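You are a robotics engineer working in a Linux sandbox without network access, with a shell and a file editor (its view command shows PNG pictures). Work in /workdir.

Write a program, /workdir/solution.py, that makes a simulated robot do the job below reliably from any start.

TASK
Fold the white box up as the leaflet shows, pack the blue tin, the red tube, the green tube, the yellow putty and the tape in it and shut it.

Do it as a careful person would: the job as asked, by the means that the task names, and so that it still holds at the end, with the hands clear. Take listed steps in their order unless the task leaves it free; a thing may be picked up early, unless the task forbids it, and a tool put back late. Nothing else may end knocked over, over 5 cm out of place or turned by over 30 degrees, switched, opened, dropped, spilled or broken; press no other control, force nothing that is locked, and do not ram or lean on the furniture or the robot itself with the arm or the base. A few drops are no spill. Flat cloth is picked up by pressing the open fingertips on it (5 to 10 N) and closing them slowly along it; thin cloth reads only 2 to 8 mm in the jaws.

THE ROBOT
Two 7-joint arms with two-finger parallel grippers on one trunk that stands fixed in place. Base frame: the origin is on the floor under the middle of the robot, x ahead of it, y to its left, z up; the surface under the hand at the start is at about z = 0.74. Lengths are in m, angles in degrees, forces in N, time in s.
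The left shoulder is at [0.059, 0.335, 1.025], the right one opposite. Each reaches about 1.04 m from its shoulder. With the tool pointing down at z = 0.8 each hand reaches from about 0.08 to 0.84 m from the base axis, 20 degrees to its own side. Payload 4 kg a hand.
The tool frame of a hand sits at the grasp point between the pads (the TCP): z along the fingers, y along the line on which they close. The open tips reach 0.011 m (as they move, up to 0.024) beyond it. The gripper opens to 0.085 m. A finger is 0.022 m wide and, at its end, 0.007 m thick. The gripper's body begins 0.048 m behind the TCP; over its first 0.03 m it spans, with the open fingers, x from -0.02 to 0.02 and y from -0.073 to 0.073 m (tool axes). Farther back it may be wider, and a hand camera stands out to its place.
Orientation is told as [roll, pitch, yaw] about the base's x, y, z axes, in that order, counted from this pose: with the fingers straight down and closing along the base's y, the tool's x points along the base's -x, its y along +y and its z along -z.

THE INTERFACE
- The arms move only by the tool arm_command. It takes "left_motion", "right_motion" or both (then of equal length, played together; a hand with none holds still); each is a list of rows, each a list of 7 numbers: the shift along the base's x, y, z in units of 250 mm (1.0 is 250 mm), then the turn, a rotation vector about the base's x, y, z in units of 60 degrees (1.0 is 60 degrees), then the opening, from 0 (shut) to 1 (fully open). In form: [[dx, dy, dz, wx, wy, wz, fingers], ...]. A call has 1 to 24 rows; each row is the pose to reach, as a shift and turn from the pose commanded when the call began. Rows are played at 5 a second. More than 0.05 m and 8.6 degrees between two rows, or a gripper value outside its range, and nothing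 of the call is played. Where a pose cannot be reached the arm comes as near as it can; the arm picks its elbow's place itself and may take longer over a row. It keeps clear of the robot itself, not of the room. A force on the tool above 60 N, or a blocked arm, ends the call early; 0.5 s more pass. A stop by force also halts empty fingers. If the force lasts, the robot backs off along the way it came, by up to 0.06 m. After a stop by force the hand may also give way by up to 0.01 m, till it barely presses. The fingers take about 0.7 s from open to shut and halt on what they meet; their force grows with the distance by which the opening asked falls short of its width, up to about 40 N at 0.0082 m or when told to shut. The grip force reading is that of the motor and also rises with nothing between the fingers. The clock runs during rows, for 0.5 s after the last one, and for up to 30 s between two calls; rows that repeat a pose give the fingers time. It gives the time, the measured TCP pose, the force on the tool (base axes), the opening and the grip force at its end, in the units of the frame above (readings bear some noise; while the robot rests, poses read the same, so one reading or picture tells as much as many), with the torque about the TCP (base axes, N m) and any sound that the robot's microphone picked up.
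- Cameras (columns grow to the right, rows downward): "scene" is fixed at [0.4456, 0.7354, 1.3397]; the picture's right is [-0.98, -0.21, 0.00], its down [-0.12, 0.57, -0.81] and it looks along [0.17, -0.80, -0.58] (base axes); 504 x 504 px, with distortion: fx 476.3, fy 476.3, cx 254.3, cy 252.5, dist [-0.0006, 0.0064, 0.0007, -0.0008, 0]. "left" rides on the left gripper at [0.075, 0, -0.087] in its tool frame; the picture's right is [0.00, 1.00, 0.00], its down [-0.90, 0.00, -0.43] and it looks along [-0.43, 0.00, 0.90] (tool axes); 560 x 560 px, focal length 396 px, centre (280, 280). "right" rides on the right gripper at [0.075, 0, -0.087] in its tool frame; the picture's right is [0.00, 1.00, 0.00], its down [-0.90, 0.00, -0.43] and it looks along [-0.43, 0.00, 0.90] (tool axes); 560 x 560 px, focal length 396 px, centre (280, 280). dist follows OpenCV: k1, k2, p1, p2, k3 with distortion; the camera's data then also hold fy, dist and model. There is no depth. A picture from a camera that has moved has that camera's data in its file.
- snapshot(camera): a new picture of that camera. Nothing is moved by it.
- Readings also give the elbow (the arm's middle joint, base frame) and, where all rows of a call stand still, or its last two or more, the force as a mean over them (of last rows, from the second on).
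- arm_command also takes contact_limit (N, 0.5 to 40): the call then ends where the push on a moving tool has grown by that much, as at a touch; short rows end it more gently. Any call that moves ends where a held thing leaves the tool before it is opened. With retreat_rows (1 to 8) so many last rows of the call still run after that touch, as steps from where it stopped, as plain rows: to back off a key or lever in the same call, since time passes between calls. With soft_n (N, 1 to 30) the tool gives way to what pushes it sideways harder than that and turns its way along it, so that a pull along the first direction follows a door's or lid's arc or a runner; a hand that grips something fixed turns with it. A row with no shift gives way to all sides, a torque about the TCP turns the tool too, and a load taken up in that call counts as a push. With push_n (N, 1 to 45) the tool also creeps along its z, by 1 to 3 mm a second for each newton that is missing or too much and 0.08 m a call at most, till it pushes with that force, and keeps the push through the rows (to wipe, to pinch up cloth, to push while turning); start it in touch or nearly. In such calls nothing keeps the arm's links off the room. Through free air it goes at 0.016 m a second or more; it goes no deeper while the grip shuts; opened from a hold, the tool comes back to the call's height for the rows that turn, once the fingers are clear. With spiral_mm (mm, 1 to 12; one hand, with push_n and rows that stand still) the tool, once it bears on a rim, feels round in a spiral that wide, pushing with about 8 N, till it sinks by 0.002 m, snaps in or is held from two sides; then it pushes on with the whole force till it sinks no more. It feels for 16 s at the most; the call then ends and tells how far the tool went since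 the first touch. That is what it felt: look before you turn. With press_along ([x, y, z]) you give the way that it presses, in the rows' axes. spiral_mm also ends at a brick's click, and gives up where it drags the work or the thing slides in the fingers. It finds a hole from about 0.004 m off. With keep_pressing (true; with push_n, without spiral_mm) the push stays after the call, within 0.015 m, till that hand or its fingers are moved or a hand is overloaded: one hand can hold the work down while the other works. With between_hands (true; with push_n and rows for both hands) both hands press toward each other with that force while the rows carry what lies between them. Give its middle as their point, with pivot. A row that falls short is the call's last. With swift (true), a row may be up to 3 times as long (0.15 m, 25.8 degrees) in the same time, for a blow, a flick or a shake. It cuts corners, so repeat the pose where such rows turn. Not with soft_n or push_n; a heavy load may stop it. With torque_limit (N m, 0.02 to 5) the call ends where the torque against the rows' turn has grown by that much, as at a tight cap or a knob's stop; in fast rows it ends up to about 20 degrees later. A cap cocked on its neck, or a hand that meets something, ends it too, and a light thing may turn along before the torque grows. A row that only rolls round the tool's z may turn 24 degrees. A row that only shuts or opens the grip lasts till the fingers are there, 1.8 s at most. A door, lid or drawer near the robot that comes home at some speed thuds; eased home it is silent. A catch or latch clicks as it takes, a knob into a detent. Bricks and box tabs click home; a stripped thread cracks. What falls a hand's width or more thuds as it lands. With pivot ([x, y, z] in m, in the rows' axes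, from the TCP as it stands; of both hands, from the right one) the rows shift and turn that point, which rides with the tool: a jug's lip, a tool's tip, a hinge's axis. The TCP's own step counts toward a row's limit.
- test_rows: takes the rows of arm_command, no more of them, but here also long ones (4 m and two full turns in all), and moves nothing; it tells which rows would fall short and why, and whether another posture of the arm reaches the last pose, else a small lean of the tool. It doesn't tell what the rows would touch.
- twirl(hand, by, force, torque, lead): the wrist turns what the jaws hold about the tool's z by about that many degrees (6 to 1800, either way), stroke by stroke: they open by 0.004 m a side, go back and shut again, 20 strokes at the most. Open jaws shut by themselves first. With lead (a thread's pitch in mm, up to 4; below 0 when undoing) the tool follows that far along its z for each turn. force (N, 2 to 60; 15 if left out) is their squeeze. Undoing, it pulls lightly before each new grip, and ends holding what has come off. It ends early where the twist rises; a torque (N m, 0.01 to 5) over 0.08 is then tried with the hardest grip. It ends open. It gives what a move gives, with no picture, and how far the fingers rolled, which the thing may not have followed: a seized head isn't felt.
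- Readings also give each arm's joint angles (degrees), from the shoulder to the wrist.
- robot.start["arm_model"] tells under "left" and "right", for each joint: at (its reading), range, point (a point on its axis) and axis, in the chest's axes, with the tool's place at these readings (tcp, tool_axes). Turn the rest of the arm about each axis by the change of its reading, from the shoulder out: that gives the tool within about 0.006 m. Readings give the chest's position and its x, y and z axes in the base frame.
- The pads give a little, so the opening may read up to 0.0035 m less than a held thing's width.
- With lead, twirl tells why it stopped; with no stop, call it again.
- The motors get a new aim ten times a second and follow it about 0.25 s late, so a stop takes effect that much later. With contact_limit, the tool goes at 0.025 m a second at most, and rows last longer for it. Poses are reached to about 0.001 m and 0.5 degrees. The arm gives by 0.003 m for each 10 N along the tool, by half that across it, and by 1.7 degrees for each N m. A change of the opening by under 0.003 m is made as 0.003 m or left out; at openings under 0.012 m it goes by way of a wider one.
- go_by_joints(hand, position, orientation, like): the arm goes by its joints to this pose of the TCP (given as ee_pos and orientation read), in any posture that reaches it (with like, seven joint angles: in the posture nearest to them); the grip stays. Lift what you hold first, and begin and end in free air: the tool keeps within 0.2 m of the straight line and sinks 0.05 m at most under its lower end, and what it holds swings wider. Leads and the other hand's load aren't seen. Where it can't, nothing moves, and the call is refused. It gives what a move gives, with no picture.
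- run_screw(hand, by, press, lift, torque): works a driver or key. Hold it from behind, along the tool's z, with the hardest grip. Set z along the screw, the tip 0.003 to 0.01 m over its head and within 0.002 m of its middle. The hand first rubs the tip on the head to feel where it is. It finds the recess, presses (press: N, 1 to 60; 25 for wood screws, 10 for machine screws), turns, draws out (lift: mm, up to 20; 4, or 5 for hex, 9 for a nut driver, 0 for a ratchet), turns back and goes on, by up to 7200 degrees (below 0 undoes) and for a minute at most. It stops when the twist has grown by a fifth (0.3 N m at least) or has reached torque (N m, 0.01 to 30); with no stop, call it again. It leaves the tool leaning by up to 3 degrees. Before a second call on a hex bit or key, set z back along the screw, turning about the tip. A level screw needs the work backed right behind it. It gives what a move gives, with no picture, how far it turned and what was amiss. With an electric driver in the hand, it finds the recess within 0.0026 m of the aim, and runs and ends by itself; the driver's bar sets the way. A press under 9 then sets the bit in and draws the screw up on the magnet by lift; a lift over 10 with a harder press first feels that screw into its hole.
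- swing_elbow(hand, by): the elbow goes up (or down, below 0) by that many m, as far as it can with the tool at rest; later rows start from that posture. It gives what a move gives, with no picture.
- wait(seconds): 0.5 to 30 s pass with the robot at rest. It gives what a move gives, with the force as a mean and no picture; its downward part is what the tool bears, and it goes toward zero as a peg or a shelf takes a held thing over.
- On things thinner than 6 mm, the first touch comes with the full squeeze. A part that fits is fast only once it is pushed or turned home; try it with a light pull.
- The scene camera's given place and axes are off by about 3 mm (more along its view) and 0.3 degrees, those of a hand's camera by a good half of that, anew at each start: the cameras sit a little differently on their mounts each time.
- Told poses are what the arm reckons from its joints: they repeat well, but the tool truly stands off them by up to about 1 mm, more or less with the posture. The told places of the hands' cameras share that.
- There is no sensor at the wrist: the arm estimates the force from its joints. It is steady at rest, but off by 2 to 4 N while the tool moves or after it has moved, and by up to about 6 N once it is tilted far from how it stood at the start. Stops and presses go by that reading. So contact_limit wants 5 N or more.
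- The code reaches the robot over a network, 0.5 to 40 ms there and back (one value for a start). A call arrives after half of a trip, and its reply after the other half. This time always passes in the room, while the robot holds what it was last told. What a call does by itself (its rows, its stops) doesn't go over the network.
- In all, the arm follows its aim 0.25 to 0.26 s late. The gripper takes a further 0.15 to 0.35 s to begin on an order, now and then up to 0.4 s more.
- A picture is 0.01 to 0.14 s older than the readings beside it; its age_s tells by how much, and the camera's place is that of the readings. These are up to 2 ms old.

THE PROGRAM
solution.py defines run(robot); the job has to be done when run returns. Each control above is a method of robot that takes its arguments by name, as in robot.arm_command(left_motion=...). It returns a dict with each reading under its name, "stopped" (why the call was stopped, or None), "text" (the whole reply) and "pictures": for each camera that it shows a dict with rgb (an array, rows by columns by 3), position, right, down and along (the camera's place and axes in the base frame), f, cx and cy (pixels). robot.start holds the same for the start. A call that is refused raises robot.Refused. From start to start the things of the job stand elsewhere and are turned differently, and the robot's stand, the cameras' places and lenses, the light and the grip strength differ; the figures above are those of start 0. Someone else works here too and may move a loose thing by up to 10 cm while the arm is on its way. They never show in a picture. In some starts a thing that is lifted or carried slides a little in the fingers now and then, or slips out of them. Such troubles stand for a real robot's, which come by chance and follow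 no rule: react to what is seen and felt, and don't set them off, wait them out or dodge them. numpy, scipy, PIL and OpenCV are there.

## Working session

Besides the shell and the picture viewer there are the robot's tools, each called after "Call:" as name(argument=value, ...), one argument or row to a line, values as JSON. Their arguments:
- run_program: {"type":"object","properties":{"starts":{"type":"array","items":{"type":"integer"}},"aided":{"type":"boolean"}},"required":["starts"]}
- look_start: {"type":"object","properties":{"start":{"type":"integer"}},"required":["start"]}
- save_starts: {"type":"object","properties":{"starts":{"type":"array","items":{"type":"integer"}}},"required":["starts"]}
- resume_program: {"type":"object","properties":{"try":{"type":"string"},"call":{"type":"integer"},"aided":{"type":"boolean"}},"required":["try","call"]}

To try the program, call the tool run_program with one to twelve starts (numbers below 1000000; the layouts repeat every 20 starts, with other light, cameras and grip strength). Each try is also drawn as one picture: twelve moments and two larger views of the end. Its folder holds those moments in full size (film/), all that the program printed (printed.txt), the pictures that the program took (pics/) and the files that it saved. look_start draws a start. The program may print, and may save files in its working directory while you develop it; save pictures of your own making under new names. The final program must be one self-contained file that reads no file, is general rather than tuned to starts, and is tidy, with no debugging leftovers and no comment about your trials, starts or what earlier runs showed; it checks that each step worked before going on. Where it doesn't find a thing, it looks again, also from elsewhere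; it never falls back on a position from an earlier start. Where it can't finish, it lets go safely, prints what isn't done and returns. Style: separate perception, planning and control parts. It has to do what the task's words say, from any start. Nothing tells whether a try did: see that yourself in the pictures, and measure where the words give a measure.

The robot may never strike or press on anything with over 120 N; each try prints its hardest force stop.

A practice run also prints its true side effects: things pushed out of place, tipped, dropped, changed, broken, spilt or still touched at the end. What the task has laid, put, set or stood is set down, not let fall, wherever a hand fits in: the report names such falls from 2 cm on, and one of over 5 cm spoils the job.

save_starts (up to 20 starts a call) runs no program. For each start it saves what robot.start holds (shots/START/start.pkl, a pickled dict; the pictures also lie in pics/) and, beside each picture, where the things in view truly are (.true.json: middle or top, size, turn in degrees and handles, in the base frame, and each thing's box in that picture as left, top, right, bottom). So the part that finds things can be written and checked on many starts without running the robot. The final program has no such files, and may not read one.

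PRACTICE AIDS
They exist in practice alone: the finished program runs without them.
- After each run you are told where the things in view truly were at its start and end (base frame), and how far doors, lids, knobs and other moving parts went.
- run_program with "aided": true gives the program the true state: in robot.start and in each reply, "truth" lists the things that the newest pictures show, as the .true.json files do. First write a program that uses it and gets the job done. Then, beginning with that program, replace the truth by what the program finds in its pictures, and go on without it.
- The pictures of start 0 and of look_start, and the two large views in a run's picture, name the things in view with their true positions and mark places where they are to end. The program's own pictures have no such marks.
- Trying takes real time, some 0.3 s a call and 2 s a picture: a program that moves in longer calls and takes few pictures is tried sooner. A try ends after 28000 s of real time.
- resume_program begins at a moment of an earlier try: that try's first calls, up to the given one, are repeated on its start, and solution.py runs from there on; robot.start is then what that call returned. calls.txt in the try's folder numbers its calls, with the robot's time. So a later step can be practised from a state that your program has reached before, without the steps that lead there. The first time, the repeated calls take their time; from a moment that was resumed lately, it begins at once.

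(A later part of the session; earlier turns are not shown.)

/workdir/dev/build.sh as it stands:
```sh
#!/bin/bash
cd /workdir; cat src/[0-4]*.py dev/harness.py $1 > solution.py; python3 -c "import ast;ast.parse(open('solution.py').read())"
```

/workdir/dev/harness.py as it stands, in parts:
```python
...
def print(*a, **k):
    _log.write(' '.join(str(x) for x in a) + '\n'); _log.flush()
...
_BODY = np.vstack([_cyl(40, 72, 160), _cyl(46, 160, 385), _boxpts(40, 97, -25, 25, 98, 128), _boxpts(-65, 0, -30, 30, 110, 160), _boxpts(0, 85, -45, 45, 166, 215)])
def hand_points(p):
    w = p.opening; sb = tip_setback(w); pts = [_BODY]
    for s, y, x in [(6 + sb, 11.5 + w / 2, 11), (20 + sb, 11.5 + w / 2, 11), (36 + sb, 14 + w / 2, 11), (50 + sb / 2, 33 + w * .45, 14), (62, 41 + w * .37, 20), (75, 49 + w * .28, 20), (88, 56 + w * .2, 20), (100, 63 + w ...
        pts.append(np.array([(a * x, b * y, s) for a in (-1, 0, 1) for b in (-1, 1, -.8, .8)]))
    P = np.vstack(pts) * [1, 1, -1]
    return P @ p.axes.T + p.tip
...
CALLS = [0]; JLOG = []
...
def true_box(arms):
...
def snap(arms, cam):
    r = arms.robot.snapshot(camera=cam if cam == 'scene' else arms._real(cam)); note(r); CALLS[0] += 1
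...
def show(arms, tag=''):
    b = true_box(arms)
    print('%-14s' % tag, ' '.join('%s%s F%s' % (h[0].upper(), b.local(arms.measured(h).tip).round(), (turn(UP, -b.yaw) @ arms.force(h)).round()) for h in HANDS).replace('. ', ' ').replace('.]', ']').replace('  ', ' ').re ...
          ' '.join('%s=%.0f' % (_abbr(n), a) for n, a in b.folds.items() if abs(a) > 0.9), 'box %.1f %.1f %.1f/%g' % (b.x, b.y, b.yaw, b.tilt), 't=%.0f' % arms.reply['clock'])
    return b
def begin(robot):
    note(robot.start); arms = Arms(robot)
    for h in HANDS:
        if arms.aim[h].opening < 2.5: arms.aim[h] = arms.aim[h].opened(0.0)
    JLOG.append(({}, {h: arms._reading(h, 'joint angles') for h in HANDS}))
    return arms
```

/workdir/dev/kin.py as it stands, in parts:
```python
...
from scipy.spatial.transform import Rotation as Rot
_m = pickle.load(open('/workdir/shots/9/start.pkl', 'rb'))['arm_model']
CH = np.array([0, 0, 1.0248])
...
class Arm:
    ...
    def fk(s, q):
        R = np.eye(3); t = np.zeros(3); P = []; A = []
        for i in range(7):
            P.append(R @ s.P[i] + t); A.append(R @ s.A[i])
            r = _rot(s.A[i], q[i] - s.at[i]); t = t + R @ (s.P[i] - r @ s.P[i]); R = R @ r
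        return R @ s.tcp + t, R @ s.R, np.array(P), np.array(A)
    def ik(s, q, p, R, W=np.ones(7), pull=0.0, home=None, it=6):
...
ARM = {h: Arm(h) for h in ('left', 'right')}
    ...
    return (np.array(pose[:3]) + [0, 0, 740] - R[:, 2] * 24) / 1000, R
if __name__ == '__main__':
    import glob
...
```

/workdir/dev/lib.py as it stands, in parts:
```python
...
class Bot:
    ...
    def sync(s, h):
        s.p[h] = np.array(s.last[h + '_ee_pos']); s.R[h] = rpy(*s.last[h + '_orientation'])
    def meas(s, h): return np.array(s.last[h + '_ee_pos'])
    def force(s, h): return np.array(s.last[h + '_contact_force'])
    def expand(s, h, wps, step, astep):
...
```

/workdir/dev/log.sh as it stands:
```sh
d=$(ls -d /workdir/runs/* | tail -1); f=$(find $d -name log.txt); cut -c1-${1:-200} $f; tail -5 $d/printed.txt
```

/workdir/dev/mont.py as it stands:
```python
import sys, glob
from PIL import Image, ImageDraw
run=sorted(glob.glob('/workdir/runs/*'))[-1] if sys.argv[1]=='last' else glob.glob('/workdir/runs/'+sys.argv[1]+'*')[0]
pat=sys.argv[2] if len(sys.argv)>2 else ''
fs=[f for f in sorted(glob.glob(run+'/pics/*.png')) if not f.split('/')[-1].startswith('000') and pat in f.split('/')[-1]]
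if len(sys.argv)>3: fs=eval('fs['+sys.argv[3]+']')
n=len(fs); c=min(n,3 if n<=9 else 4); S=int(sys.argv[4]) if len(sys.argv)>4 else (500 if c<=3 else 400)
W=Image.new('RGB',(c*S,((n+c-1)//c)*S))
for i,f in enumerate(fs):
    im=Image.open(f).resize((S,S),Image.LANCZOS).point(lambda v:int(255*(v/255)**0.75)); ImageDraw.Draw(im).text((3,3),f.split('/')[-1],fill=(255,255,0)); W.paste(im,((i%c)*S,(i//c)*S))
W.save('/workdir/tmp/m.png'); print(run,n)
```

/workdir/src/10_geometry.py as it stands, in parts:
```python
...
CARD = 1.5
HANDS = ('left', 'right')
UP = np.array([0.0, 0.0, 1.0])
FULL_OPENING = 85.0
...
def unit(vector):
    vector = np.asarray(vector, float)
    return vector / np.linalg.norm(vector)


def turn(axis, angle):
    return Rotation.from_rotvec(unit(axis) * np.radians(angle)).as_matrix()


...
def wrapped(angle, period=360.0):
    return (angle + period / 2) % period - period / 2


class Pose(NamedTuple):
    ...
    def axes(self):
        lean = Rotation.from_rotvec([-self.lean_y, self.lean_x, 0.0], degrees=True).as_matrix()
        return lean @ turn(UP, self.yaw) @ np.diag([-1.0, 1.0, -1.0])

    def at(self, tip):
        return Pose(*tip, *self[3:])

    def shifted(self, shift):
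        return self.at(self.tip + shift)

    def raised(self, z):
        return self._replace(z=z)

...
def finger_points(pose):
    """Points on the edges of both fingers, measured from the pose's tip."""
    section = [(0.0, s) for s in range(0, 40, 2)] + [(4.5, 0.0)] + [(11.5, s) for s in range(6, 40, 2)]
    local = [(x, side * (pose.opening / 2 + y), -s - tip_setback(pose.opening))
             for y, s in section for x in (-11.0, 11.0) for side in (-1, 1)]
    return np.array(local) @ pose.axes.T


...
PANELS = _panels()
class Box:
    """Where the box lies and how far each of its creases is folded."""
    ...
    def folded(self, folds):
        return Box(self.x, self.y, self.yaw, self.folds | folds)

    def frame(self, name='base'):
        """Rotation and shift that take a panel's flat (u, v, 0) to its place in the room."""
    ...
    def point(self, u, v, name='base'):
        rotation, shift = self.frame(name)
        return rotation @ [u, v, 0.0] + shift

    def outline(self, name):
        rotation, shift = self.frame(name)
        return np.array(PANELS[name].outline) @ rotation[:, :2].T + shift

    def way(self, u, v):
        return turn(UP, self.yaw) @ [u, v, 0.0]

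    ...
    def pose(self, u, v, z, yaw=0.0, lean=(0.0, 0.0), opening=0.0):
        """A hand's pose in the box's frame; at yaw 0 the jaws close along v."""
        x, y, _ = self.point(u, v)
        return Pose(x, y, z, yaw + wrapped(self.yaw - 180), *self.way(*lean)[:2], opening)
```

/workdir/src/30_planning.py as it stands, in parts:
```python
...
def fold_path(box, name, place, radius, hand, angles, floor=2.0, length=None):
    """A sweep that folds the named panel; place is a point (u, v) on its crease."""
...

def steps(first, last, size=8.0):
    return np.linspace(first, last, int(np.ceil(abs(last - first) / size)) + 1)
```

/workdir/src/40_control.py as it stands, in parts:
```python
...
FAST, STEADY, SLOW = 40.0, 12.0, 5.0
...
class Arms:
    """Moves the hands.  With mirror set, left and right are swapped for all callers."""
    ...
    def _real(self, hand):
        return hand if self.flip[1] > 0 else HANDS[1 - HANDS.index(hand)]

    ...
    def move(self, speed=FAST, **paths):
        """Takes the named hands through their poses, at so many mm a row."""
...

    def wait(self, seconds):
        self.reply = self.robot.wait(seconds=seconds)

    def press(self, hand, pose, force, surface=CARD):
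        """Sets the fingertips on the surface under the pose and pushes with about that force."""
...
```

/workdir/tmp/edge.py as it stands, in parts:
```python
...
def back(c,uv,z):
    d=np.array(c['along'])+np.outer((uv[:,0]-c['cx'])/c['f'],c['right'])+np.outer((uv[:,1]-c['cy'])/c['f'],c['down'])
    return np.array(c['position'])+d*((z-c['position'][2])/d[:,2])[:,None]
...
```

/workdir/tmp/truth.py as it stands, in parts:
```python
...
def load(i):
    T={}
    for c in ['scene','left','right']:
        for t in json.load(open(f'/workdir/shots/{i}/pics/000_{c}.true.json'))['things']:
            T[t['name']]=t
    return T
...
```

View /workdir/tmp/m.png

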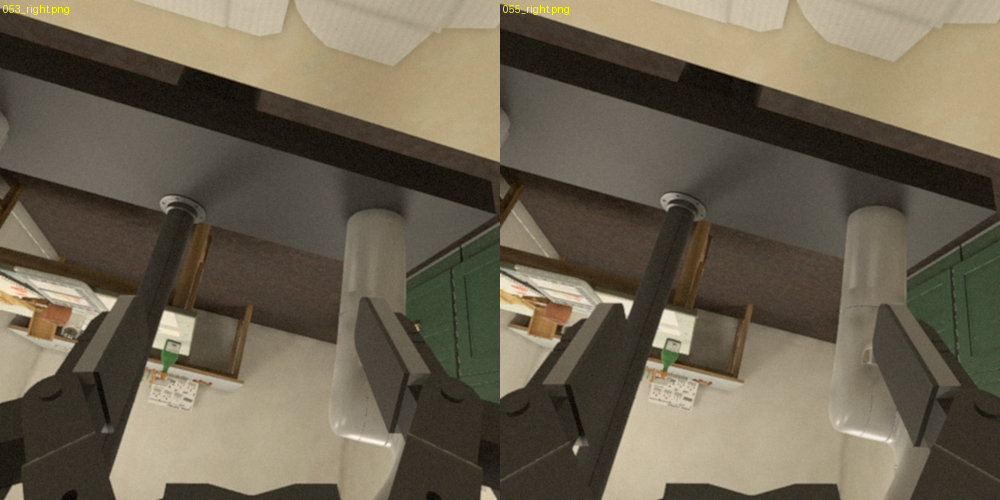

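```bash
cd /workdir
cat > dev/dry.py <<'E'
"""offline dry run: python3 dev/dry.py [edges]"""
import sys, os, glob, pickle; sys.path.insert(0, '/workdir/dev')
import numpy as np
from kin import ARM, target, Rot
os.chdir('/workdir/tmp')
G = {}
exec(''.join(open(f).read() for f in sorted(glob.glob('/workdir/src/[0-5]*.py'))) + open('/workdir/dev/harness.py').read(), G)
def seg(p, q): return np.linspace(p, q, 12)
class Fake:
    def __init__(s):
        st = pickle.load(open('/workdir/shots/9/start.pkl', 'rb'))
        s.q = {h: np.radians(st[h + '_joint angles']) for h in ARM}; s.g = {h: 1.0 for h in ARM}; s.t = 0; s.n = 0
        s.cmd = {h: ARM[h].fk(s.q[h])[:2] for h in ARM}; s.reset(); s.start = s.reply()
    def reset(s): s.m = dict(err=0, mast=999, arms=999, hands=999, j4=0, j6=0, j7=0, xmax=0, low=999, sing=99)
    def reply(s):
        r = dict(stopped=None, text='', clock=s.t); s.n += 1
        for h in ARM:
            p, R = s.cmd[h]; r[h + '_ee_pos'] = p; r[h + '_orientation'] = Rot.from_matrix(R @ np.diag([-1, 1, -1])).as_euler('xyz', degrees=True)
            r[h + '_width'] = s.g[h] * .085; r[h + '_joint angles'] = np.degrees(s.q[h]); r[h + '_elbow'] = ARM[h].fk(s.q[h])[2][3]
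            r[h + '_contact_force'] = [0, 0, max(0, 741.5 - (p[2] + R[2, 2] * .024) * 1000) * 2.7]; r[h + '_grasp_force'] = 0
        return r
    def check(s):
        L = {}; H = {}; m = s.m
        for h in ARM:
            x, R, P, A = ARM[h].fk(s.q[h]); L[h] = np.vstack([seg(P[1], P[3]), seg(P[3], P[5])]) * 1000
            m['mast'] = min(m['mast'], np.hypot(L[h][:, 0] + 80, L[h][:, 1]).min() - 70)
            q = np.degrees(s.q[h]); m['j4'] = max(m['j4'], q[3]); m['j6'] = max(m['j6'], abs(q[5])); m['j7'] = max(m['j7'], abs(q[6])); m['sing'] = min(m['sing'], abs(q[5]))
            class P_: opening = s.g[h] * 85; axes = R; tip = x * 1000 + R[:, 2] * 24 - [0, 0, 740]
            H[h] = G['hand_points'](P_); body = H[h][:len(G['_BODY'])]
            m['xmax'] = max(m['xmax'], (H[h][:, 0] - 0.35 * H[h][:, 2])[H[h][:, 2] < 290].max() if (H[h][:, 2] < 290).any() else 0); m['low'] = min(m['low'], body[:, 2].min())
        d = np.linalg.norm(L['left'][:, None] - L['right'], axis=2).min() - 100
        for h, o in (('left', 'right'), ('right', 'left')): d = min(d, G['cKDTree'](H[h] + [0, 0, 740]).query(L[o])[0].min() - 50)
        m['arms'] = min(m['arms'], d); m['hands'] = min(m['hands'], G['cKDTree'](H['left']).query(H['right'])[0].min())
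    def arm_command(s, **k):
        rows = {h: k[h + '_motion'] for h in ARM if h + '_motion' in k}; base = dict(s.cmd)
        for i in range(len(next(iter(rows.values())))):
            for h in rows:
                r = np.array(rows[h][i]); new = (base[h][0] + r[:3] * .25, Rot.from_rotvec(r[3:6] * 60, degrees=True).as_matrix() @ base[h][1]); s.g[h] = r[6]
                assert np.linalg.norm(new[0] - s.cmd[h][0]) < .05 and Rot.from_matrix(new[1] @ s.cmd[h][1].T).magnitude() < np.radians(8.6)
                s.cmd[h] = new; s.q[h], e = ARM[h].ik(s.q[h], *new, it=10); s.m['err'] = max(s.m['err'], e)
            s.check(); s.t += .2
        s.t += .5
        return s.reply()
    def wait(s, seconds): s.t += seconds; return s.reply()
    def swing_elbow(s, hand, by):
        A = ARM[hand]; z0 = A.fk(s.q[hand])[2][3][2]
        for _ in range(150):
            x, r, P, X = A.fk(s.q[hand]); J = np.vstack([np.cross(X, x - P).T, X.T]); n = np.linalg.svd(J)[2][-1]
            c = [A.ik(s.q[hand] + d * n * .03, *s.cmd[hand]) for d in (-1, 1)]; z = [A.fk(q)[2][3][2] * np.sign(by) - (e > .3) for q, e in c]
            if max(z) <= P[3][2] * np.sign(by) or abs(P[3][2] - z0) >= abs(by): break
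            s.q[hand] = c[int(np.argmax(z))][0]; s.check()
        s.t += 2
        return s.reply()
if __name__ == '__main__':
    import builtins
    G['print'] = lambda *a, **k: None; G['show'] = lambda *a: None; G['snap'] = lambda *a: None
    G['Arms']._play = G['_play0']
    exec(open('/workdir/dev/drystub.py').read(), G)
    res = {}
    for edge in [float(x) for x in sys.argv[1].split(',')] if len(sys.argv) > 1 else (238, 320, 425):
        f = Fake(); job = G['dry_job'](f, edge)
        for st in G['DRY_STAGES']:
            f.reset(); getattr(job, st)(); f.m['xmax'] -= edge; res.setdefault(st, []).append(dict(f.m))
        builtins.print('edge', edge, 'time %.0f calls %d' % (f.t, f.n))
    for st, ms in res.items():
        builtins.print('%-16s' % st, ' '.join('%s %s' % (k, '/'.join('%.0f' % m[k] for m in ms)) for k in ms[0]))
E
cat > dev/drystub.py <<'E'
DRY_STAGES = ['slide_to_edge', 'loosen_far', 'loosen_flap', 'loosen_wing', 'loosen_inner', 'fold_sides', 'fold_ears', 'fold_front']
def dry_job(f, edge):
    Job.look = lambda self, *a, **k: self.box
    job = Job(Arms(f)); job.edge = edge; job.box = Box(edge + 200, 60, 180)
    return job
E
cat > src/50_job.py <<'E'
# ======================================================================================
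# The job
# ======================================================================================

OVER = 75.0
HOLD_FORCE = 24.0


class Job:
    """The steps.  They are written for a lid that lies to the robot's right."""

    def __init__(self, arms):
        self.arms = arms
        self.box = None
        self.edge = None

    # ---- small moves

    def lift(self, z=OVER, hands=HANDS):
        self.arms.move(STEADY, **{hand: self.arms.aim[hand].raised(max(z, self.arms.aim[hand].z))
                                  for hand in hands})

    def hover(self, z=OVER, **poses):
        """Up to height z, then across to over the poses."""
        self.lift(z, [hand for hand in poses])
        self.arms.move(**{hand: pose.raised(z) for hand, pose in poses.items()})

    def crease(self, hand, name, place, radius, posture, top, dwell=0.0, first=0.0, floor=2.0, back=70.0):
        """Pushes a panel round its crease to the top angle, holds it there and lets it come back."""
        box, arms = self.box, self.arms
        posture = box.pose(0, 0, 0, *posture)
        path = fold_path(box, name, place, radius, posture, steps(first, top), floor)
        start = path[0].shifted(box.frame(PANELS[name].parent)[0] @ [*PANELS[name].outward, 0.0] * 6)
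        self.hover(**{hand: start})
        if floor < 0:
            arms.raise_elbow(hand)
        arms.move(STEADY, **{hand: [start, start] + path + [path[-1]] * 2})
        show(arms, name)
        if dwell:
            arms.wait(dwell)
        arms.move(STEADY, **{hand: fold_path(box, name, place, radius, posture, steps(top, back, 12), floor)})
        self.lift(hands=[hand])
        self.box = box.folded({name: (0.62 if dwell else 0.55) * min(top, 142) - 5})
        show(arms, '  rest')

    def tip_up(self, holder, hold, lifter, grip, name, angle):
        """Holds a flap down and lifts the rest of the blank by its overhanging edge."""
        box, arms = self.box, self.arms
        posture = box.pose(0, 0, 0, 0 if lifter == 'left' else 0, (20, 0))
        path = tip_path(box, name, grip, posture, steps(-2, angle, 3))
        start = path[0].shifted(box.way(10, 0))
        self.hover(40, **{holder: hold, lifter: start})
        arms.raise_elbow(lifter)
        arms.press(holder, hold, HOLD_FORCE)
        arms.move(STEADY, **{lifter: [start, start] + path + [path[-1]] * 2})
        show(arms, 'tip ' + name); snap(arms, 'scene')
        arms.move(STEADY, **{lifter: path[:len(path) // 4:-1]})
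        arms.move(STEADY, **{lifter: arms.aim[lifter].shifted(box.way(20, 0))})
        show(arms, '  down')
        arms.move(2.5, **{holder: arms.aim[holder].shifted(UP * 25)})
        self.lift(40)
        self.look()
        show(arms, '  rest')

    # ---- steps

    def slide_to_edge(self):
        goal = Box(self.edge + 95, 60, 180)
        spots = {'left': (-20, -30, (-5, -5)), 'right': (-20, 200, (-5, 5))}
        for _ in range(4):
            box = self.box
            if np.hypot(box.x - goal.x, box.y - goal.y) < 5 and abs(wrapped(box.yaw - goal.yaw)) < 1.5:
                return
            poses = {hand: box.pose(u, v, 0, 0, lean) for hand, (u, v, lean) in spots.items()}
            self.hover(40, **poses)
            for hand in HANDS:
                self.arms.press(hand, poses[hand], 8)
            aim = Box(box.x + 1.2 * (goal.x - box.x), box.y + 1.2 * (goal.y - box.y),
                      box.yaw + 1.2 * wrapped(goal.yaw - box.yaw))
            self.arms.move(STEADY, **{hand: aim.pose(u, v, self.arms.aim[hand].z, 0, lean)
                                      for hand, (u, v, lean) in spots.items()})
            self.lift(40)
            self.box = Box(goal.x, goal.y, goal.yaw, box.folds)
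            self.look()

    def loosen_far(self):
        hold = self.box.pose(-98, 126, 0, -180, (2, 0), FULL_OPENING)
        self.tip_up('right', hold, 'left', 55, 'far side', 58)

    def loosen_flap(self):
        self.tip_up('right', self.box.pose(0, 277, 0, -180, (-10, 0)), 'left', 55, 'flap', 55)

    def loosen_wing(self):
        hold = self.box.pose(0, 200, 0, -180, (-25, 5))
        self.hover(right=hold)
        self.arms.press('right', hold, HOLD_FORCE)
        self.crease('left', 'near wing', (77.1, 205), 34, (0, (20, 0)), 62, first=-8, floor=-40, back=10)
        self.lift()

    def loosen_inner(self):
        self.hover(left=self.box.pose(0, -100, 0), right=self.box.pose(0, 200, 0))
        self.tip_up('left', self.box.pose(0, -141, 0, 0, (-10, 0)), 'right', 45, 'inner wall', 58)

    def fold_sides(self):
        hold = self.box.pose(0, -35, 0, 0, (-8, -22))
        self.hover(left=hold)
        self.arms.press('left', hold, HOLD_FORCE)
        self.crease('right', 'near side', (81.2, 40), 41, (0, (20, 12)), 150, 30, first=-8, floor=-40)
        self.crease('right', 'far side', (-81.2, 40), 39, (0, (-12, 18)), 150, 30)

    def fold_ears(self):
        self.lift()

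    def fold_front(self):
        self.lift()
E
python3 - <<'E'
s=open('/workdir/src/30_planning.py').read()
s=s.replace('''def steps(first''','''def tip_path(box, name, grip, hand, angles):
    """Poses in which a leaning finger lifts the near side's edge (at v = grip) round a flap's crease."""
    panel = PANELS[name]
    hinge = box.point(*panel.hinge)
    axis = np.cross(UP, box.way(*panel.outward))
    edge = box.point(130.0, grip)
    poses = []
    for angle in angles:
        tilt = turn(axis, angle)
        touch = hinge + tilt @ (edge - hinge)
        under = -(tilt @ UP)
        under[:2] -= box.way(1, 0)[:2] * min(0.0, under @ box.way(1, 0)) * 0
        inward = hand.axes[:, 0] * -np.sign(hand.axes[:, 0] @ box.way(1, 0))
        poses.append(hand.at(touch - inward * 11.0 + hand.axes[:, 2] * 20.0))
    return poses


def steps(first''').replace('''        under = -(tilt @ UP)
        under[:2] -= box.way(1, 0)[:2] * min(0.0, under @ box.way(1, 0)) * 0
''','')
open('/workdir/src/30_planning.py','w').write(s)
s=open('/workdir/src/40_control.py').read()
s=s.replace('''    def wait(self''','''    def raise_elbow(self, hand):
        self.reply = self.robot.swing_elbow(hand=self._real(hand), by=0.15)

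    def wait(self''')
open('/workdir/src/40_control.py','w').write(s)
E
sed -i 's/\[0-4\]/[0-5]/' dev/build.sh; time python3 dev/dry.py
```

```text
edge 238 time 206 calls 81
edge 320 time 206 calls 81
edge 425 time 206 calls 81
slide_to_edge    err 0/0/0 mast 293/293/293 arms 188/188/188 hands 122/122/122 j4 126/111/91 j6 80/80/80 j7 156/156/156 xmax 259/259/259 low 65/65/65 sing 24/33/47
loosen_far       err 0/0/0 mast 45/102/189 arms 58/52/43 hands 45/45/45 j4 131/128/120 j6 43/45/57 j7 130/137/144 xmax 258/258/258 low 25/25/25 sing 11/8/9
loosen_flap      err 0/0/0 mast 43/102/190 arms 116/98/92 hands 126/126/126 j4 130/128/120 j6 53/51/57 j7 73/82/96 xmax 237/237/237 low 25/25/25 sing 11/8/9
loosen_wing      err 0/0/0 mast 76/129/188 arms 57/40/29 hands 76/76/76 j4 127/125/118 j6 62/71/85 j7 75/85/98 xmax 214/214/214 low 18/18/18 sing 29/26/24
loosen_inner     err 0/0/0 mast 54/112/193 arms 58/47/35 hands 31/31/31 j4 130/124/116 j6 62/71/85 j7 150/153/157 xmax 185/185/185 low 26/26/26 sing 15/12/13
fold_sides       err 0/0/0 mast 49/82/163 arms 156/156/156 hands 37/37/37 j4 138/135/126 j6 75/81/91 j7 170/169/169 xmax 298/298/298 low 15/15/15 sing 1/2/1
fold_ears        err 0/0/0 mast 241/269/293 arms 167/167/167 hands 63/63/63 j4 127/112/91 j6 71/77/80 j7 170/169/168 xmax 233/233/233 low 55/55/55 sing 14/26/41
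fold_front       err 0/0/0 mast 241/269/293 arms 189/189/189 hands 63/63/63 j4 124/110/89 j6 71/77/80 j7 168/167/167 xmax 233/233/233 low 125/125/125 sing 27/37/50
real	0m14.106s
user	0m14.048s
sys	0m0.092s
```

```bash
cd /workdir && python3 - <<'E'
s=open('src/50_job.py').read()
s=s.replace("0 if lifter == 'left' else 0, (20, 0))","AWAY[lifter], (20, 0))").replace("HOLD_FORCE = 24.0\n","HOLD_FORCE = 24.0\nAWAY = {'left': 180.0, 'right': -180.0}\n")
s=s.replace("34, (0, (20, 0))","34, (180, (20, 0))").replace("41, (0, (20, 12))","41, (-180, (20, 12))").replace("39, (0, (-12, 18))","39, (-180, (-6, 18))")
s=s.replace("self.box.pose(0, -141, 0, 0, (-10, 0))","self.box.pose(0, -141, 0, 180, (-10, 0))").replace("self.box.pose(0, -35, 0, 0, (-8, -22))","self.box.pose(0, -35, 0, 180, (-8, -22))")
s=s.replace("self.hover(left=self.box.pose(0, -100, 0), right=self.box.pose(0, 200, 0))","self.hover(left=self.box.pose(130, -50, 0, 180), right=self.box.pose(0, 200, 0, -180))")
s=s.replace("box.pose(u, v, 0, 0, lean)","box.pose(u, v, 0, AWAY[hand], lean)").replace("self.arms.aim[hand].z, 0, lean)","self.arms.aim[hand].z, AWAY[hand], lean)")
open('src/50_job.py','w').write(s)
E
python3 dev/dry.py 238,425
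cat >> dev/harness.py <<'E'
def aided_job(robot, edge=250.8):
    Job.look = lambda self, *a, **k: setattr(self, 'box', true_box(self.arms))
    job = Job(begin(robot)); job.edge = edge; job.look(); show(job.arms, 'begin')
    return job
def stages(job, names):
    for n in names.split():
        print('==', n, 'call', CALLS[0])
        try: getattr(job, n)()
        except Trouble as e: print('TROUBLE', e); show(job.arms); break
    print('== end call', CALLS[0])
E
cat > dev/e2.py <<'E'
def run(robot):
    job = aided_job(robot)
    stages(job, 'slide_to_edge loosen_far loosen_flap loosen_wing loosen_inner fold_sides')
    snap(job.arms, 'scene')
E
dev/build.sh dev/e2.py
```

```text
edge 238.0 time 203 calls 81
edge 425.0 time 203 calls 81
slide_to_edge    err 0/0 mast 274/291 arms 188/188 hands 106/106 j4 126/92 j6 80/80 j7 156/156 xmax 295/295 low 65/65 sing 20/44
loosen_far       err 0/0 mast 27/126 arms 35/21 hands 33/33 j4 132/120 j6 43/57 j7 142/109 xmax 258/258 low 25/25 sing 11/9
loosen_flap      err 0/0 mast 46/189 arms 127/102 hands 112/112 j4 130/120 j6 53/57 j7 143/108 xmax 237/237 low 25/25 sing 12/9
loosen_wing      err 0/0 mast 76/187 arms 69/39 hands 45/45 j4 127/118 j6 60/85 j7 130/100 xmax 214/214 low 18/18 sing 29/24
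loosen_inner     err 0/0 mast 49/156 arms 72/45 hands 35/35 j4 136/116 j6 60/85 j7 137/105 xmax 185/185 low 26/26 sing 15/13
fold_sides       err 0/0 mast -45/164 arms 155/155 hands 33/33 j4 139/126 j6 81/75 j7 174/102 xmax 315/315 low 15/15 sing 8/1
fold_ears        err 0/0 mast 189/293 arms 165/165 hands 62/62 j4 127/91 j6 79/69 j7 159/37 xmax 257/257 low 55/55 sing 14/41
fold_front       err 0/0 mast 189/293 arms 177/194 hands 62/62 j4 125/89 j6 79/69 j7 159/37 xmax 257/257 low 125/125 sing 27/50
```

Call:
run_program(
  starts=[9],
  aided=true,
)

```text
start 9: the program ran to its end; ended at 80 s after 50 calls; force stops 1, the hardest at 60 N; side effects: kit box lid is still touched; kit box right dust is still touched; picture: runs/020_start9/film.png
truly, at the start (base frame, m): white box middle [0.435, 0.039, 0.741], turned -179.0 degrees; blue tin middle [0.528, 0.34, 0.749], turned 142.0 degrees; white box inside top [0.435, 0.037, 0.742], turned -179.0 degrees; red tube middle [0.368, 0.287, 0.748], turned 13.0 degrees; green tube middle [0.438, -0.324, 0.748], turned 13.0 degrees; yellow putty middle [0.602, -0.139, 0.748], turned 39.0 degrees; tape middle [0.603, -0.275, 0.749], turned 103.0 degrees; white box left lid wing middle [0.535, -0.158, 0.741], turned to 0.0 degrees (shut 90.0, open 0.0); white box lid middle [0.439, -0.157, 0.741], turned to 0.0 degrees (shut 90.0, open 0.0); white box lid flap middle [0.441, -0.248, 0.741], turned to 0.0 degrees (shut 90.0, open 0.0); white box left back ear middle [0.542, -0.059, 0.741], turned to 0.0 degrees (shut 90.0, open 0.0); white box inner wall middle [0.432, 0.192, 0.741], turned to -0.0 degrees (shut 90.0, open 0.0); white box back wall middle [0.437, -0.061, 0.741], turned to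 -0.0 degrees (shut 90.0, open 0.0); white box left front ear middle [0.539, 0.142, 0.741], turned to -0.0 degrees (shut 90.0, open 0.0); white box wall top middle [0.433, 0.166, 0.741], turned to -0.0 degrees (shut 90.0, open 0.0); white box front wall middle [0.433, 0.139, 0.741], turned to -0.0 degrees (shut 90.0, open 0.0)
truly, at the end (base frame, m): white box middle [0.35, 0.062, 0.745], turned 180.0 degrees; blue tin middle [0.528, 0.34, 0.749], turned 142.0 degrees; white box inside top [0.35, 0.06, 0.747], turned 180.0 degrees; red tube middle [0.368, 0.287, 0.748], turned 13.0 degrees; green tube middle [0.438, -0.324, 0.748], turned 13.0 degrees; yellow putty middle [0.602, -0.139, 0.748], turned 39.0 degrees; tape middle [0.603, -0.275, 0.749], turned 103.0 degrees; white box lid middle [0.348, -0.134, 0.745], turned to -0.1 degrees (shut 90.0, open 0.0); white box right lid wing middle [0.254, -0.136, 0.743], turned to -21.9 degrees (shut 90.0, open 0.0); white box lid flap middle [0.348, -0.224, 0.749], turned to 11.3 degrees (shut 90.0, open 0.0); white box left lid wing middle [0.444, -0.138, 0.746], turned to 18.2 degrees (shut 90.0, open 0.0); white box back wall middle [0.349, -0.038, 0.745], turned to -0.0 degrees (shut 90.0, open 0.0); white box right back ear middle [0.244, -0.037, 0.751], turned to 0.3 degrees (shut 90.0, open 0.0); white box left back ear middle [0.453, -0.038, 0.748], turned to -0.6 degrees (shut 90.0, open 0.0); white box right side middle [0.244, 0.062, 0.751], turned to 1.2 degrees (shut 90.0, open 0.0); white box left side middle [0.454, 0.061, 0.748], turned to 19.4 degrees (shut 90.0, open 0.0)
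truly, parts that move: white box left lid wing turns from 90 (shut) to 0 (open) degrees: 0 at the start, 0 to 53.2 on the way, 18.2 at the end; white box lid turns from 90 (shut) to 0 (open) degrees: 0 at the start, -1.6 to 2 on the way, -0.1 at the end; white box lid flap turns from 90 (shut) to 0 (open) degrees: 0 at the start, 0 to 54.1 on the way, 11.3 at the end; white box left back ear turns from 90 (shut) to 0 (open) degrees: 0 at the start, -0.6 to 0.8 on the way, -0.6 at the end; white box inner wall turns from 90 (shut) to 0 (open) degrees: -0 at the start, -0 to -0 on the way, -0 at the end; white box back wall turns from 90 (shut) to 0 (open) degrees: -0 at the start, -1.7 to 0.7 on the way, -0 at the end; white box left front ear turns from 90 (shut) to 0 (open) degrees: -0 at the start, -0 to -0 on the way, 0 at the end; white box wall top turns from 90 (shut) to 0 (open) degrees: -0 at the start, -0 to -0 on the way, 0 at the end
```

```bash
cd /workdir && dev/log.sh 220; python3 dev/mont.py last
```

```text
begin          L[ -68 -172 288] F[0 0 0] R[-70 229 260] F[0 0 0]  box 435.4 38.6 181.0/0 t=0
== slide_to_edge call 0
== loosen_far call 17
tip far side   L[ 74 57 157] F[ 2 1 -0] R[-61 128 -11] F[ 1 3 20] LID=1 NS=8 FS=56 FW=53 box 389.0 62.0 180.0/56 t=40
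  down         L[152 56 36] F[-2 2 -1] R[-94 128 -11] F[ 2 3 19] NS=1 FS=18 FW=17 box 355.0 62.0 180.0/17 t=44
  rest         L[147 56 40] F[-1 1 -0] R[-97 127 40] F[-0 1 -2] NS=1 FS=19 FW=18 box 350.9 61.1 179.9/0 t=48
== loosen_flap call 28
tip flap       L[135 33 151] F[ 1 -2 0] R[ 0 166 3] F[ 4 2 23] BACK=-1 LID=2 FLAP=54 NS=4 FS=19 FW=18 box 351.0 -50.0 180.0/55 t=60
  down         L[155 64 36] F[-0 1 -0] R[ -0 277 3] F[ 3 1 23] LID=-1 NS=1 FS=19 FW=18 box 351.9 61.4 179.7/0 t=65
  rest         L[154 64 40] F[-2 1 0] R[ -1 277 40] F[-1 -1 -2] FLAP=11 NS=1 FS=19 FW=18 box 351.7 61.3 179.6/0 t=68
== loosen_wing call 39
   !! stops so far: 1, the hardest at 60 N / stopped in row 12 (left hand): the force on the tool passed its limit at 60 N (the readings are from after the stop); the commanded pose is now the measured one
TROUBLE stopped in row 12 (left hand): the force on the tool passed its limit at 60 N (the readings are from after the stop); the commanded pose is now the measured one
               L[124 206 -6] F[ 2 -3 7] R[ 2 202 10] F[-0 0 1] FLAP=11 NS=1 NW=-22 FS=19 FW=18 box 350.0 62.0 180.0/3 t=80
== end call 46
/workdir/runs/020_start9 3
```

```bash
cd /workdir && python3 - <<'E'
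s=open('src/50_job.py').read()
old=s[s.index("        start = path[0].shifted(box.frame"):s.index("        self.hover(**{hand: start})")]
s=s.replace(old,"        start = outside(box, name, path[0])\n")
old=s[s.index("        arms.move(STEADY, **{lifter: path[:len"):s.index("        self.lift(40)\n        self.look()\n        show(arms, '  rest')")]
s=s.replace(old,'''        arms.wait(8)
        middle = len(path) // 2
        arms.move(STEADY, **{lifter: path[:middle:-1]})
        eased = np.linspace(arms.aim[holder].z, CARD + 6, middle + 1)
        arms.move(STEADY, **{lifter: path[middle::-1], holder: [arms.aim[holder].raised(z) for z in eased]})
        show(arms, '  down')
        arms.move(STEADY, **{lifter: start, holder: arms.aim[holder].shifted(UP * 15)})
''')
s=s.replace("start = path[0].shifted(box.way(10, 0))","start = path[0].shifted(box.way(14, 0))")
old=s[s.index("    def fold_sides"):]
s=s.replace(old,'''    def hold(self, hand, u, v, lean, force=HOLD_FORCE):
        pose = self.box.pose(u, v, 0, AWAY[hand], lean)
        self.hover(**{hand: pose})
        self.arms.press(hand, pose, force)

    def fold_sides(self):
        self.hold('left', -12, -35, (-22, -12))
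        self.crease('right', 'near side', (81.2, 45), 41, (-180, (20, 0)), 150, 30, first=-8, floor=-40)
        self.hover(left=self.box.pose(5, -40, 0, 180, (0, -22)), right=self.box.pose(40, 120, 0, -180, (0, 15)))
        self.hold('left', 5, -40, (0, -22))
        self.crease('right', 'far side', (-81.2, 40), 39, (-180, (-6, 18)), 150, 30)

    def fold_ears(self):
        for side, sign in (('far', -1), ('near', 1)):
            self.sweep_ear('right', side + ' back ear', sign, 12)
        self.hover(left=self.box.pose(0, -120, 0, 180, (-5, -12)), right=self.box.pose(0, 40, 0, -180, (-5, 22)))
        self.hold('right', 0, 40, (-5, 22))
        for side, sign in (('far', -1), ('near', 1)):
            self.sweep_ear('left', side + ' front ear', sign, -12)
        self.lift()

    def sweep_ear(self, hand, name, sign, lean):
        self.crease(hand, name, (sign * 104, np.sign(lean) * 72.7), 36, (AWAY[hand], (-5, lean)), 150, 10, first=-12)

    def fold_front(self):
        self.lift()
''')
s=s.replace('''        hold = self.box.pose(0, 200, 0, -180, (-25, 5))
        self.hover(right=hold)
        self.arms.press('right', hold, HOLD_FORCE)
''',"        self.hold('right', -10, 200, (-25, 5))\n").replace("62, first=-8, floor=-40, back=10)","62, 5, first=-8, floor=-40, back=10)")
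open('src/50_job.py','w').write(s)
s=open('src/30_planning.py').read()
s=s.replace('''def tip_path(''','''def outside(box, name, pose, margin=6.0):
    """The pose moved away from the panel, so that the fingers can sink past its edge."""
    panel = PANELS[name]
    rotation, _ = box.frame(panel.parent)
    away = rotation @ [*panel.outward, 0.0]
    if 'ear' in name:
        away = -rotation @ UP
    away = unit(away * [1, 1, 0])
    overlap = (box.outline(name) @ away).max() - ((finger_points(pose) + pose.tip) @ away).min()
    return pose.shifted(away * max(overlap + margin, 0.0))


def tip_path(''')
open('src/30_planning.py','w').write(s)
E
python3 dev/dry.py 238,425
cat > dev/e2.py <<'E'
def run(robot):
    job = aided_job(robot)
    stages(job, 'loosen_far loosen_flap loosen_wing loosen_inner fold_sides fold_ears')
    snap(job.arms, 'scene')
E
dev/build.sh dev/e2.py
```

```text
<string>:24: RuntimeWarning: invalid value encountered in divide
Traceback (most recent call last):
  File "/workdir/dev/dry.py", line 63, in <module>
    f.reset(); getattr(job, st)(); f.m['xmax'] -= edge; res.setdefault(st, []).append(dict(f.m))
               ~~~~~~~~~~~~~~~~^^
  File "<string>", line 451, in loosen_wing
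  File "<string>", line 387, in crease
  File "<string>", line 379, in hover
  File "<string>", line 305, in move
  File "<string>", line 296, in _rows
ValueError: cannot convert float NaN to integer
```

```bash
cd /workdir && sed -i "s/if 'ear' in name:/if name.endswith('ear'):/" src/30_planning.py && python3 dev/dry.py 238,425 && dev/build.sh dev/e2.py
```

```text
edge 238.0 time 338 calls 127
edge 425.0 time 338 calls 127
slide_to_edge    err 0/0 mast 274/291 arms 188/188 hands 106/106 j4 126/92 j6 80/80 j7 156/156 xmax 295/295 low 65/65 sing 20/44
loosen_far       err 0/0 mast 26/123 arms 35/21 hands 33/33 j4 132/120 j6 43/57 j7 145/111 xmax 258/258 low 25/25 sing 11/9
loosen_flap      err 0/0 mast 42/188 arms 127/102 hands 114/114 j4 130/120 j6 53/57 j7 144/112 xmax 237/237 low 25/25 sing 11/9
loosen_wing      err 0/0 mast 69/182 arms 69/38 hands 54/54 j4 129/118 j6 61/86 j7 130/101 xmax 224/224 low 18/18 sing 28/23
loosen_inner     err 0/0 mast 47/153 arms 72/45 hands 41/41 j4 136/117 j6 61/86 j7 138/106 xmax 195/195 low 26/26 sing 15/13
fold_sides       err 0/0 mast 35/179 arms 166/158 hands 48/48 j4 136/117 j6 53/79 j7 133/101 xmax 320/320 low 18/18 sing 0/10
fold_ears        err 56/0 mast 280/293 arms 172/173 hands 36/36 j4 145/117 j6 43/68 j7 66/44 xmax 272/272 low 44/44 sing 1/26
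fold_front       err 0/0 mast 294/293 arms 221/221 hands 78/78 j4 137/105 j6 24/45 j7 52/34 xmax 148/148 low 126/126 sing 23/43
```

```bash
cd /workdir && sed -i "s/(AWAY\[hand\], (-5, lean)), 150, 10/(AWAY[hand], (-12 - 8 * sign, lean)), 150, 10/; s/back ear', sign, 12)/back ear', sign, 8)/; s/front ear', sign, -12)/front ear', sign, -8)/; s/self.box.pose(0, -120, 0, 180, (-5, -12))/self.box.pose(0, -120, 0, 180, (-10, -8))/" src/50_job.py && python3 dev/dry.py 238,425 | grep -E "ears|edge" && dev/build.sh dev/e2.py
```

```text
edge 238.0 time 338 calls 127
edge 425.0 time 338 calls 127
slide_to_edge    err 0/0 mast 274/291 arms 188/188 hands 106/106 j4 126/92 j6 80/80 j7 156/156 xmax 295/295 low 65/65 sing 20/44
fold_ears        err 0/0 mast 293/293 arms 156/156 hands 27/27 j4 136/102 j6 46/69 j7 58/40 xmax 269/269 low 44/44 sing 1/26
```

Call:
resume_program(
  try="020_start9",
  call=17,
  aided=true,
)

```text
start 9: the program ran to its end; ended at 284 s after 92 calls; force stops 1, the hardest at 60 N; side effects: kit box is still touched; kit box right side is still touched; picture: runs/021_start9/film.png
truly, at the start (base frame, m): white box middle [0.435, 0.039, 0.741], turned -179.0 degrees; blue tin middle [0.528, 0.34, 0.749], turned 142.0 degrees; white box inside top [0.435, 0.037, 0.742], turned -179.0 degrees; red tube middle [0.368, 0.287, 0.748], turned 13.0 degrees; green tube middle [0.438, -0.324, 0.748], turned 13.0 degrees; yellow putty middle [0.602, -0.139, 0.748], turned 39.0 degrees; tape middle [0.603, -0.275, 0.749], turned 103.0 degrees; white box left lid wing middle [0.535, -0.158, 0.741], turned to 0.0 degrees (shut 90.0, open 0.0); white box lid middle [0.439, -0.157, 0.741], turned to 0.0 degrees (shut 90.0,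 open 0.0); white box lid flap middle [0.441, -0.248, 0.741], turned to 0.0 degrees (shut 90.0, open 0.0); white box left back ear middle [0.542, -0.059, 0.741], turned to 0.0 degrees (shut 90.0, open 0.0); white box inner wall middle [0.432, 0.192, 0.741], turned to -0.0 degrees (shut 90.0, open 0.0); white box back wall middle [0.437, -0.061, 0.741], turned to -0.0 degrees (shut 90.0, open 0.0); white box left front ear middle [0.539, 0.142, 0.741], turned to -0.0 degrees (shut 90.0, open 0.0); white box wall top middle [0.433, 0.166, 0.741], turned to -0.0 degrees (shut 90.0, open 0.0); white box front wall middle [0.433, 0.139, 0.741], turned to -0.0 degrees (shut 90.0, open 0.0)
truly, at the end (base frame, m): white box middle [0.378, 0.068, 0.741], turned -176.0 degrees; blue tin middle [0.528, 0.34, 0.749], turned 142.0 degrees; white box inside top [0.378, 0.066, 0.742], turned -176.0 degrees; red tube middle [0.368, 0.287, 0.748], turned 13.0 degrees; yellow putty middle [0.602, -0.139, 0.748], turned 39.0 degrees; tape middle [0.603, -0.275, 0.749], turned 103.0 degrees; white box right back ear middle [0.313, -0.036, 0.763], turned to 0.8 degrees (shut 90.0, open 0.0); white box front wall middle [0.371, 0.167, 0.742], turned to 0.7 degrees (shut 90.0, open 0.0); white box right side middle [0.306, 0.063, 0.764], turned to 113.2 degrees (shut 90.0, open 0.0); white box wall top middle [0.369, 0.194, 0.742], turned to -1.2 degrees (shut 90.0, open 0.0); white box right front ear middle [0.294, 0.164, 0.766], turned to -10.4 degrees (shut 90.0, open 0.0); white box back wall middle [0.384, -0.032, 0.741], turned to 0.1 degrees (shut 90.0, open 0.0); white box inner wall middle [0.367, 0.22, 0.748], turned to 15.6 degrees (shut 90.0, open 0.0); white box left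 side middle [0.462, 0.073, 0.765], turned to 82.4 degrees (shut 90.0, open 0.0); white box left front ear middle [0.46, 0.175, 0.764], turned to -10.4 degrees (shut 90.0, open 0.0); white box left back ear middle [0.441, -0.003, 0.769], turned to 85.4 degrees (shut 90.0, open 0.0)
truly, parts that move: white box left lid wing turns from 90 (shut) to 0 (open) degrees: 0 at the start, 0 to 54.4 on the way, 23.3 at the end; white box lid turns from 90 (shut) to 0 (open) degrees: 0 at the start, -0.7 to 1.7 on the way, -0 at the end; white box lid flap turns from 90 (shut) to 0 (open) degrees: 0 at the start, 0 to 54.6 on the way, 20.5 at the end; white box left back ear turns from 90 (shut) to 0 (open) degrees: 0 at the start, -23.8 to 144.2 on the way, 85.4 at the end; white box inner wall turns from 90 (shut) to 0 (open) degrees: -0 at the start, -0 to 39.5 on the way, 15.6 at the end; white box back wall turns from 90 (shut) to 0 (open) degrees: -0 at the start, -3 to 1.3 on the way, 0.1 at the end; white box left front ear turns from 90 (shut) to 0 (open) degrees: -0 at the start, -23.8 to 8.1 on the way, -10.4 at the end; white box wall top turns from 90 (shut) to 0 (open) degrees: -0 at the start, -2.1 to 14.4 on the way, -1.2 at the end
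```

```bash
cd /workdir && dev/log.sh 220; python3 dev/mont.py last scene "-4:" 450
```

```text
begin          L[-15 -30 40] F[-1 0 -1] R[-13 201 41] F[-0 -0 -2]  box 348.6 60.3 180.3/0 t=24
== loosen_far call 0
tip far side   L[ 74 56 157] F[1 1 1] R[-62 126 -11] F[ 2 3 24] NS=8 FS=56 FBE=1 FW=54 box 388.0 61.0 180.0/56 t=41
  down         L[140 56 -30] F[1 1 2] R[-92 127 7] F[-1 3 -2] NS=1 FS=24 FW=23 box 355.3 61.5 180.3/0 t=55
  rest         L[154 55 40] F[-0 2 -0] R[-92 127 40] F[-1 1 -4] NS=1 FS=24 FW=23 box 355.3 61.5 180.3/0 t=57
== loosen_flap call 12
tip flap       L[135 33 152] F[ 2 -2 1] R[ -0 164 3] F[ 3 2 23] BACK=-2 LID=2 FLAP=54 NS=4 FS=24 FW=23 box 357.0 -51.0 180.0/55 t=70
  down         L[135 59 -29] F[-0 0 2] R[ -1 276 7] F[ 0 -0 -1] FLAP=15 NS=1 FS=24 FW=23 box 359.5 62.0 179.2/0 t=85
  rest         L[150 58 40] F[-1 1 -1] R[ -2 277 40] F[ 0 0 -2] FLAP=20 NS=1 FS=24 FW=23 box 359.4 61.8 179.3/0 t=88
== loosen_wing call 23
near wing      L[106 205 26] F[ 2 -1 -0] R[-10 200 6] F[ 3 2 21] FLAP=20 NS=1 NW=62 FS=24 FW=23 box 361.1 61.8 178.9/0 t=103
  rest         L[123 205 75] F[-1 0 1] R[-10 199 6] F[ 2 2 21] FLAP=20 NS=1 NW=34 FS=24 FW=23 box 361.0 61.7 178.9/0 t=112
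== loosen_inner call 34
tip inner wall L[ 3 -86 4] F[ 2 -2 26] R[137 18 126] F[ 2 3 -1] FRONT=4 TOP=14 INNER=39 BACK=-2 FLAP=20 NS=5 NFE=8 NW=34 FS=24 FFE=8 FW=23 box 363.0 117.0 179.0/58 t=131
  down         L[ 4 -141 7] F[-1 0 1] R[137 46 -28] F[-1 2 -0] FRONT=-2 TOP=-2 INNER=14 FLAP=20 NS=1 NFE=1 NW=34 FS=24 FFE=1 FW=23 box 363.0 62.2 178.9/0 t=145
  rest         L[ 4 -140 40] F[-0 1 0] R[151 46 39] F[-1 1 -2] FRONT=-1 TOP=-1 INNER=15 FLAP=20 NS=1 NFE=1 NW=34 FS=24 FFE=1 FW=23 box 362.9 62.2 178.9/0 t=148
== fold_sides call 47
near side      L[-13 -35 6] F[ 1 -2 22] R[58 44 21] F[5 2 6] TOP=-1 INNER=15 FLAP=20 NS=144 NFE=-17 NBE=-17 NW=34 FS=24 FFE=1 FW=23 box 363.3 61.9 178.9/0 t=165
  rest         L[-12 -35 6] F[ 0 -1 21] R[108 44 75] F[ 0 0 -2] TOP=-1 INNER=16 FLAP=20 NS=87 NFE=-10 NBE=-10 NW=34 FS=24 FFE=1 FW=23 box 364.3 61.7 178.9/0 t=199
far side       L[ 6 -40 3] F[ 3 -3 24] R[-60 39 25] F[-5 2 7] TOP=-1 INNER=16 FLAP=20 NS=87 NFE=-10 NBE=-10 NW=34 FS=144 FFE=-15 FBE=-15 FW=23 box 364.7 61.7 179.4/0 t=216
  rest         L[ 6 -40 3] F[ 3 -2 24] R[-106 40 75] F[ 1 -2 -1] TOP=-1 INNER=16 FLAP=20 NS=87 NFE=-10 NBE=-10 NW=34 FS=87 FFE=-11 FBE=-11 FW=23 box 364.6 61.5 179.3/0 t=251
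== fold_ears call 69
far back ear   L[ 6 -40 3] F[ 3 -2 24] R[-50 47 27] F[ 2 1 -1] TOP=-1 INNER=16 FLAP=20 NS=87 NFE=-10 NBE=-10 NW=34 FS=83 FFE=-11 FBE=144 FW=23 box 364.8 61.5 179.4/0 t=260
  rest         L[ 6 -40 3] F[ 2 -2 24] R[-38 95 75] F[-0 -0 -2] TOP=-1 INNER=16 FLAP=20 NS=87 NFE=-10 NBE=-10 NW=34 FS=82 FFE=-11 FBE=86 FW=23 box 364.9 61.4 179.4/0 t=274
   !! stops so far: 1, the hardest at 60 N / stopped in row 15 (left hand): the force on the tool passed its limit at 60 N (the readings are from after the stop); the commanded pose is now the measured one
TROUBLE stopped in row 15 (left hand): the force on the tool passed its limit at 60 N (the readings are from after the stop); the commanded pose is now the measured one
               L[ 8 -39 4] F[1 1 4] R[68 67 29] F[ 0 -1 -0] TOP=-1 INNER=16 FLAP=20 NS=113 NFE=-10 NW=34 FS=82 FFE=-10 FBE=86 FW=23 box 369.9 66.6 178.1/0 t=284
== end call 79
/workdir/runs/021_start9 4
```

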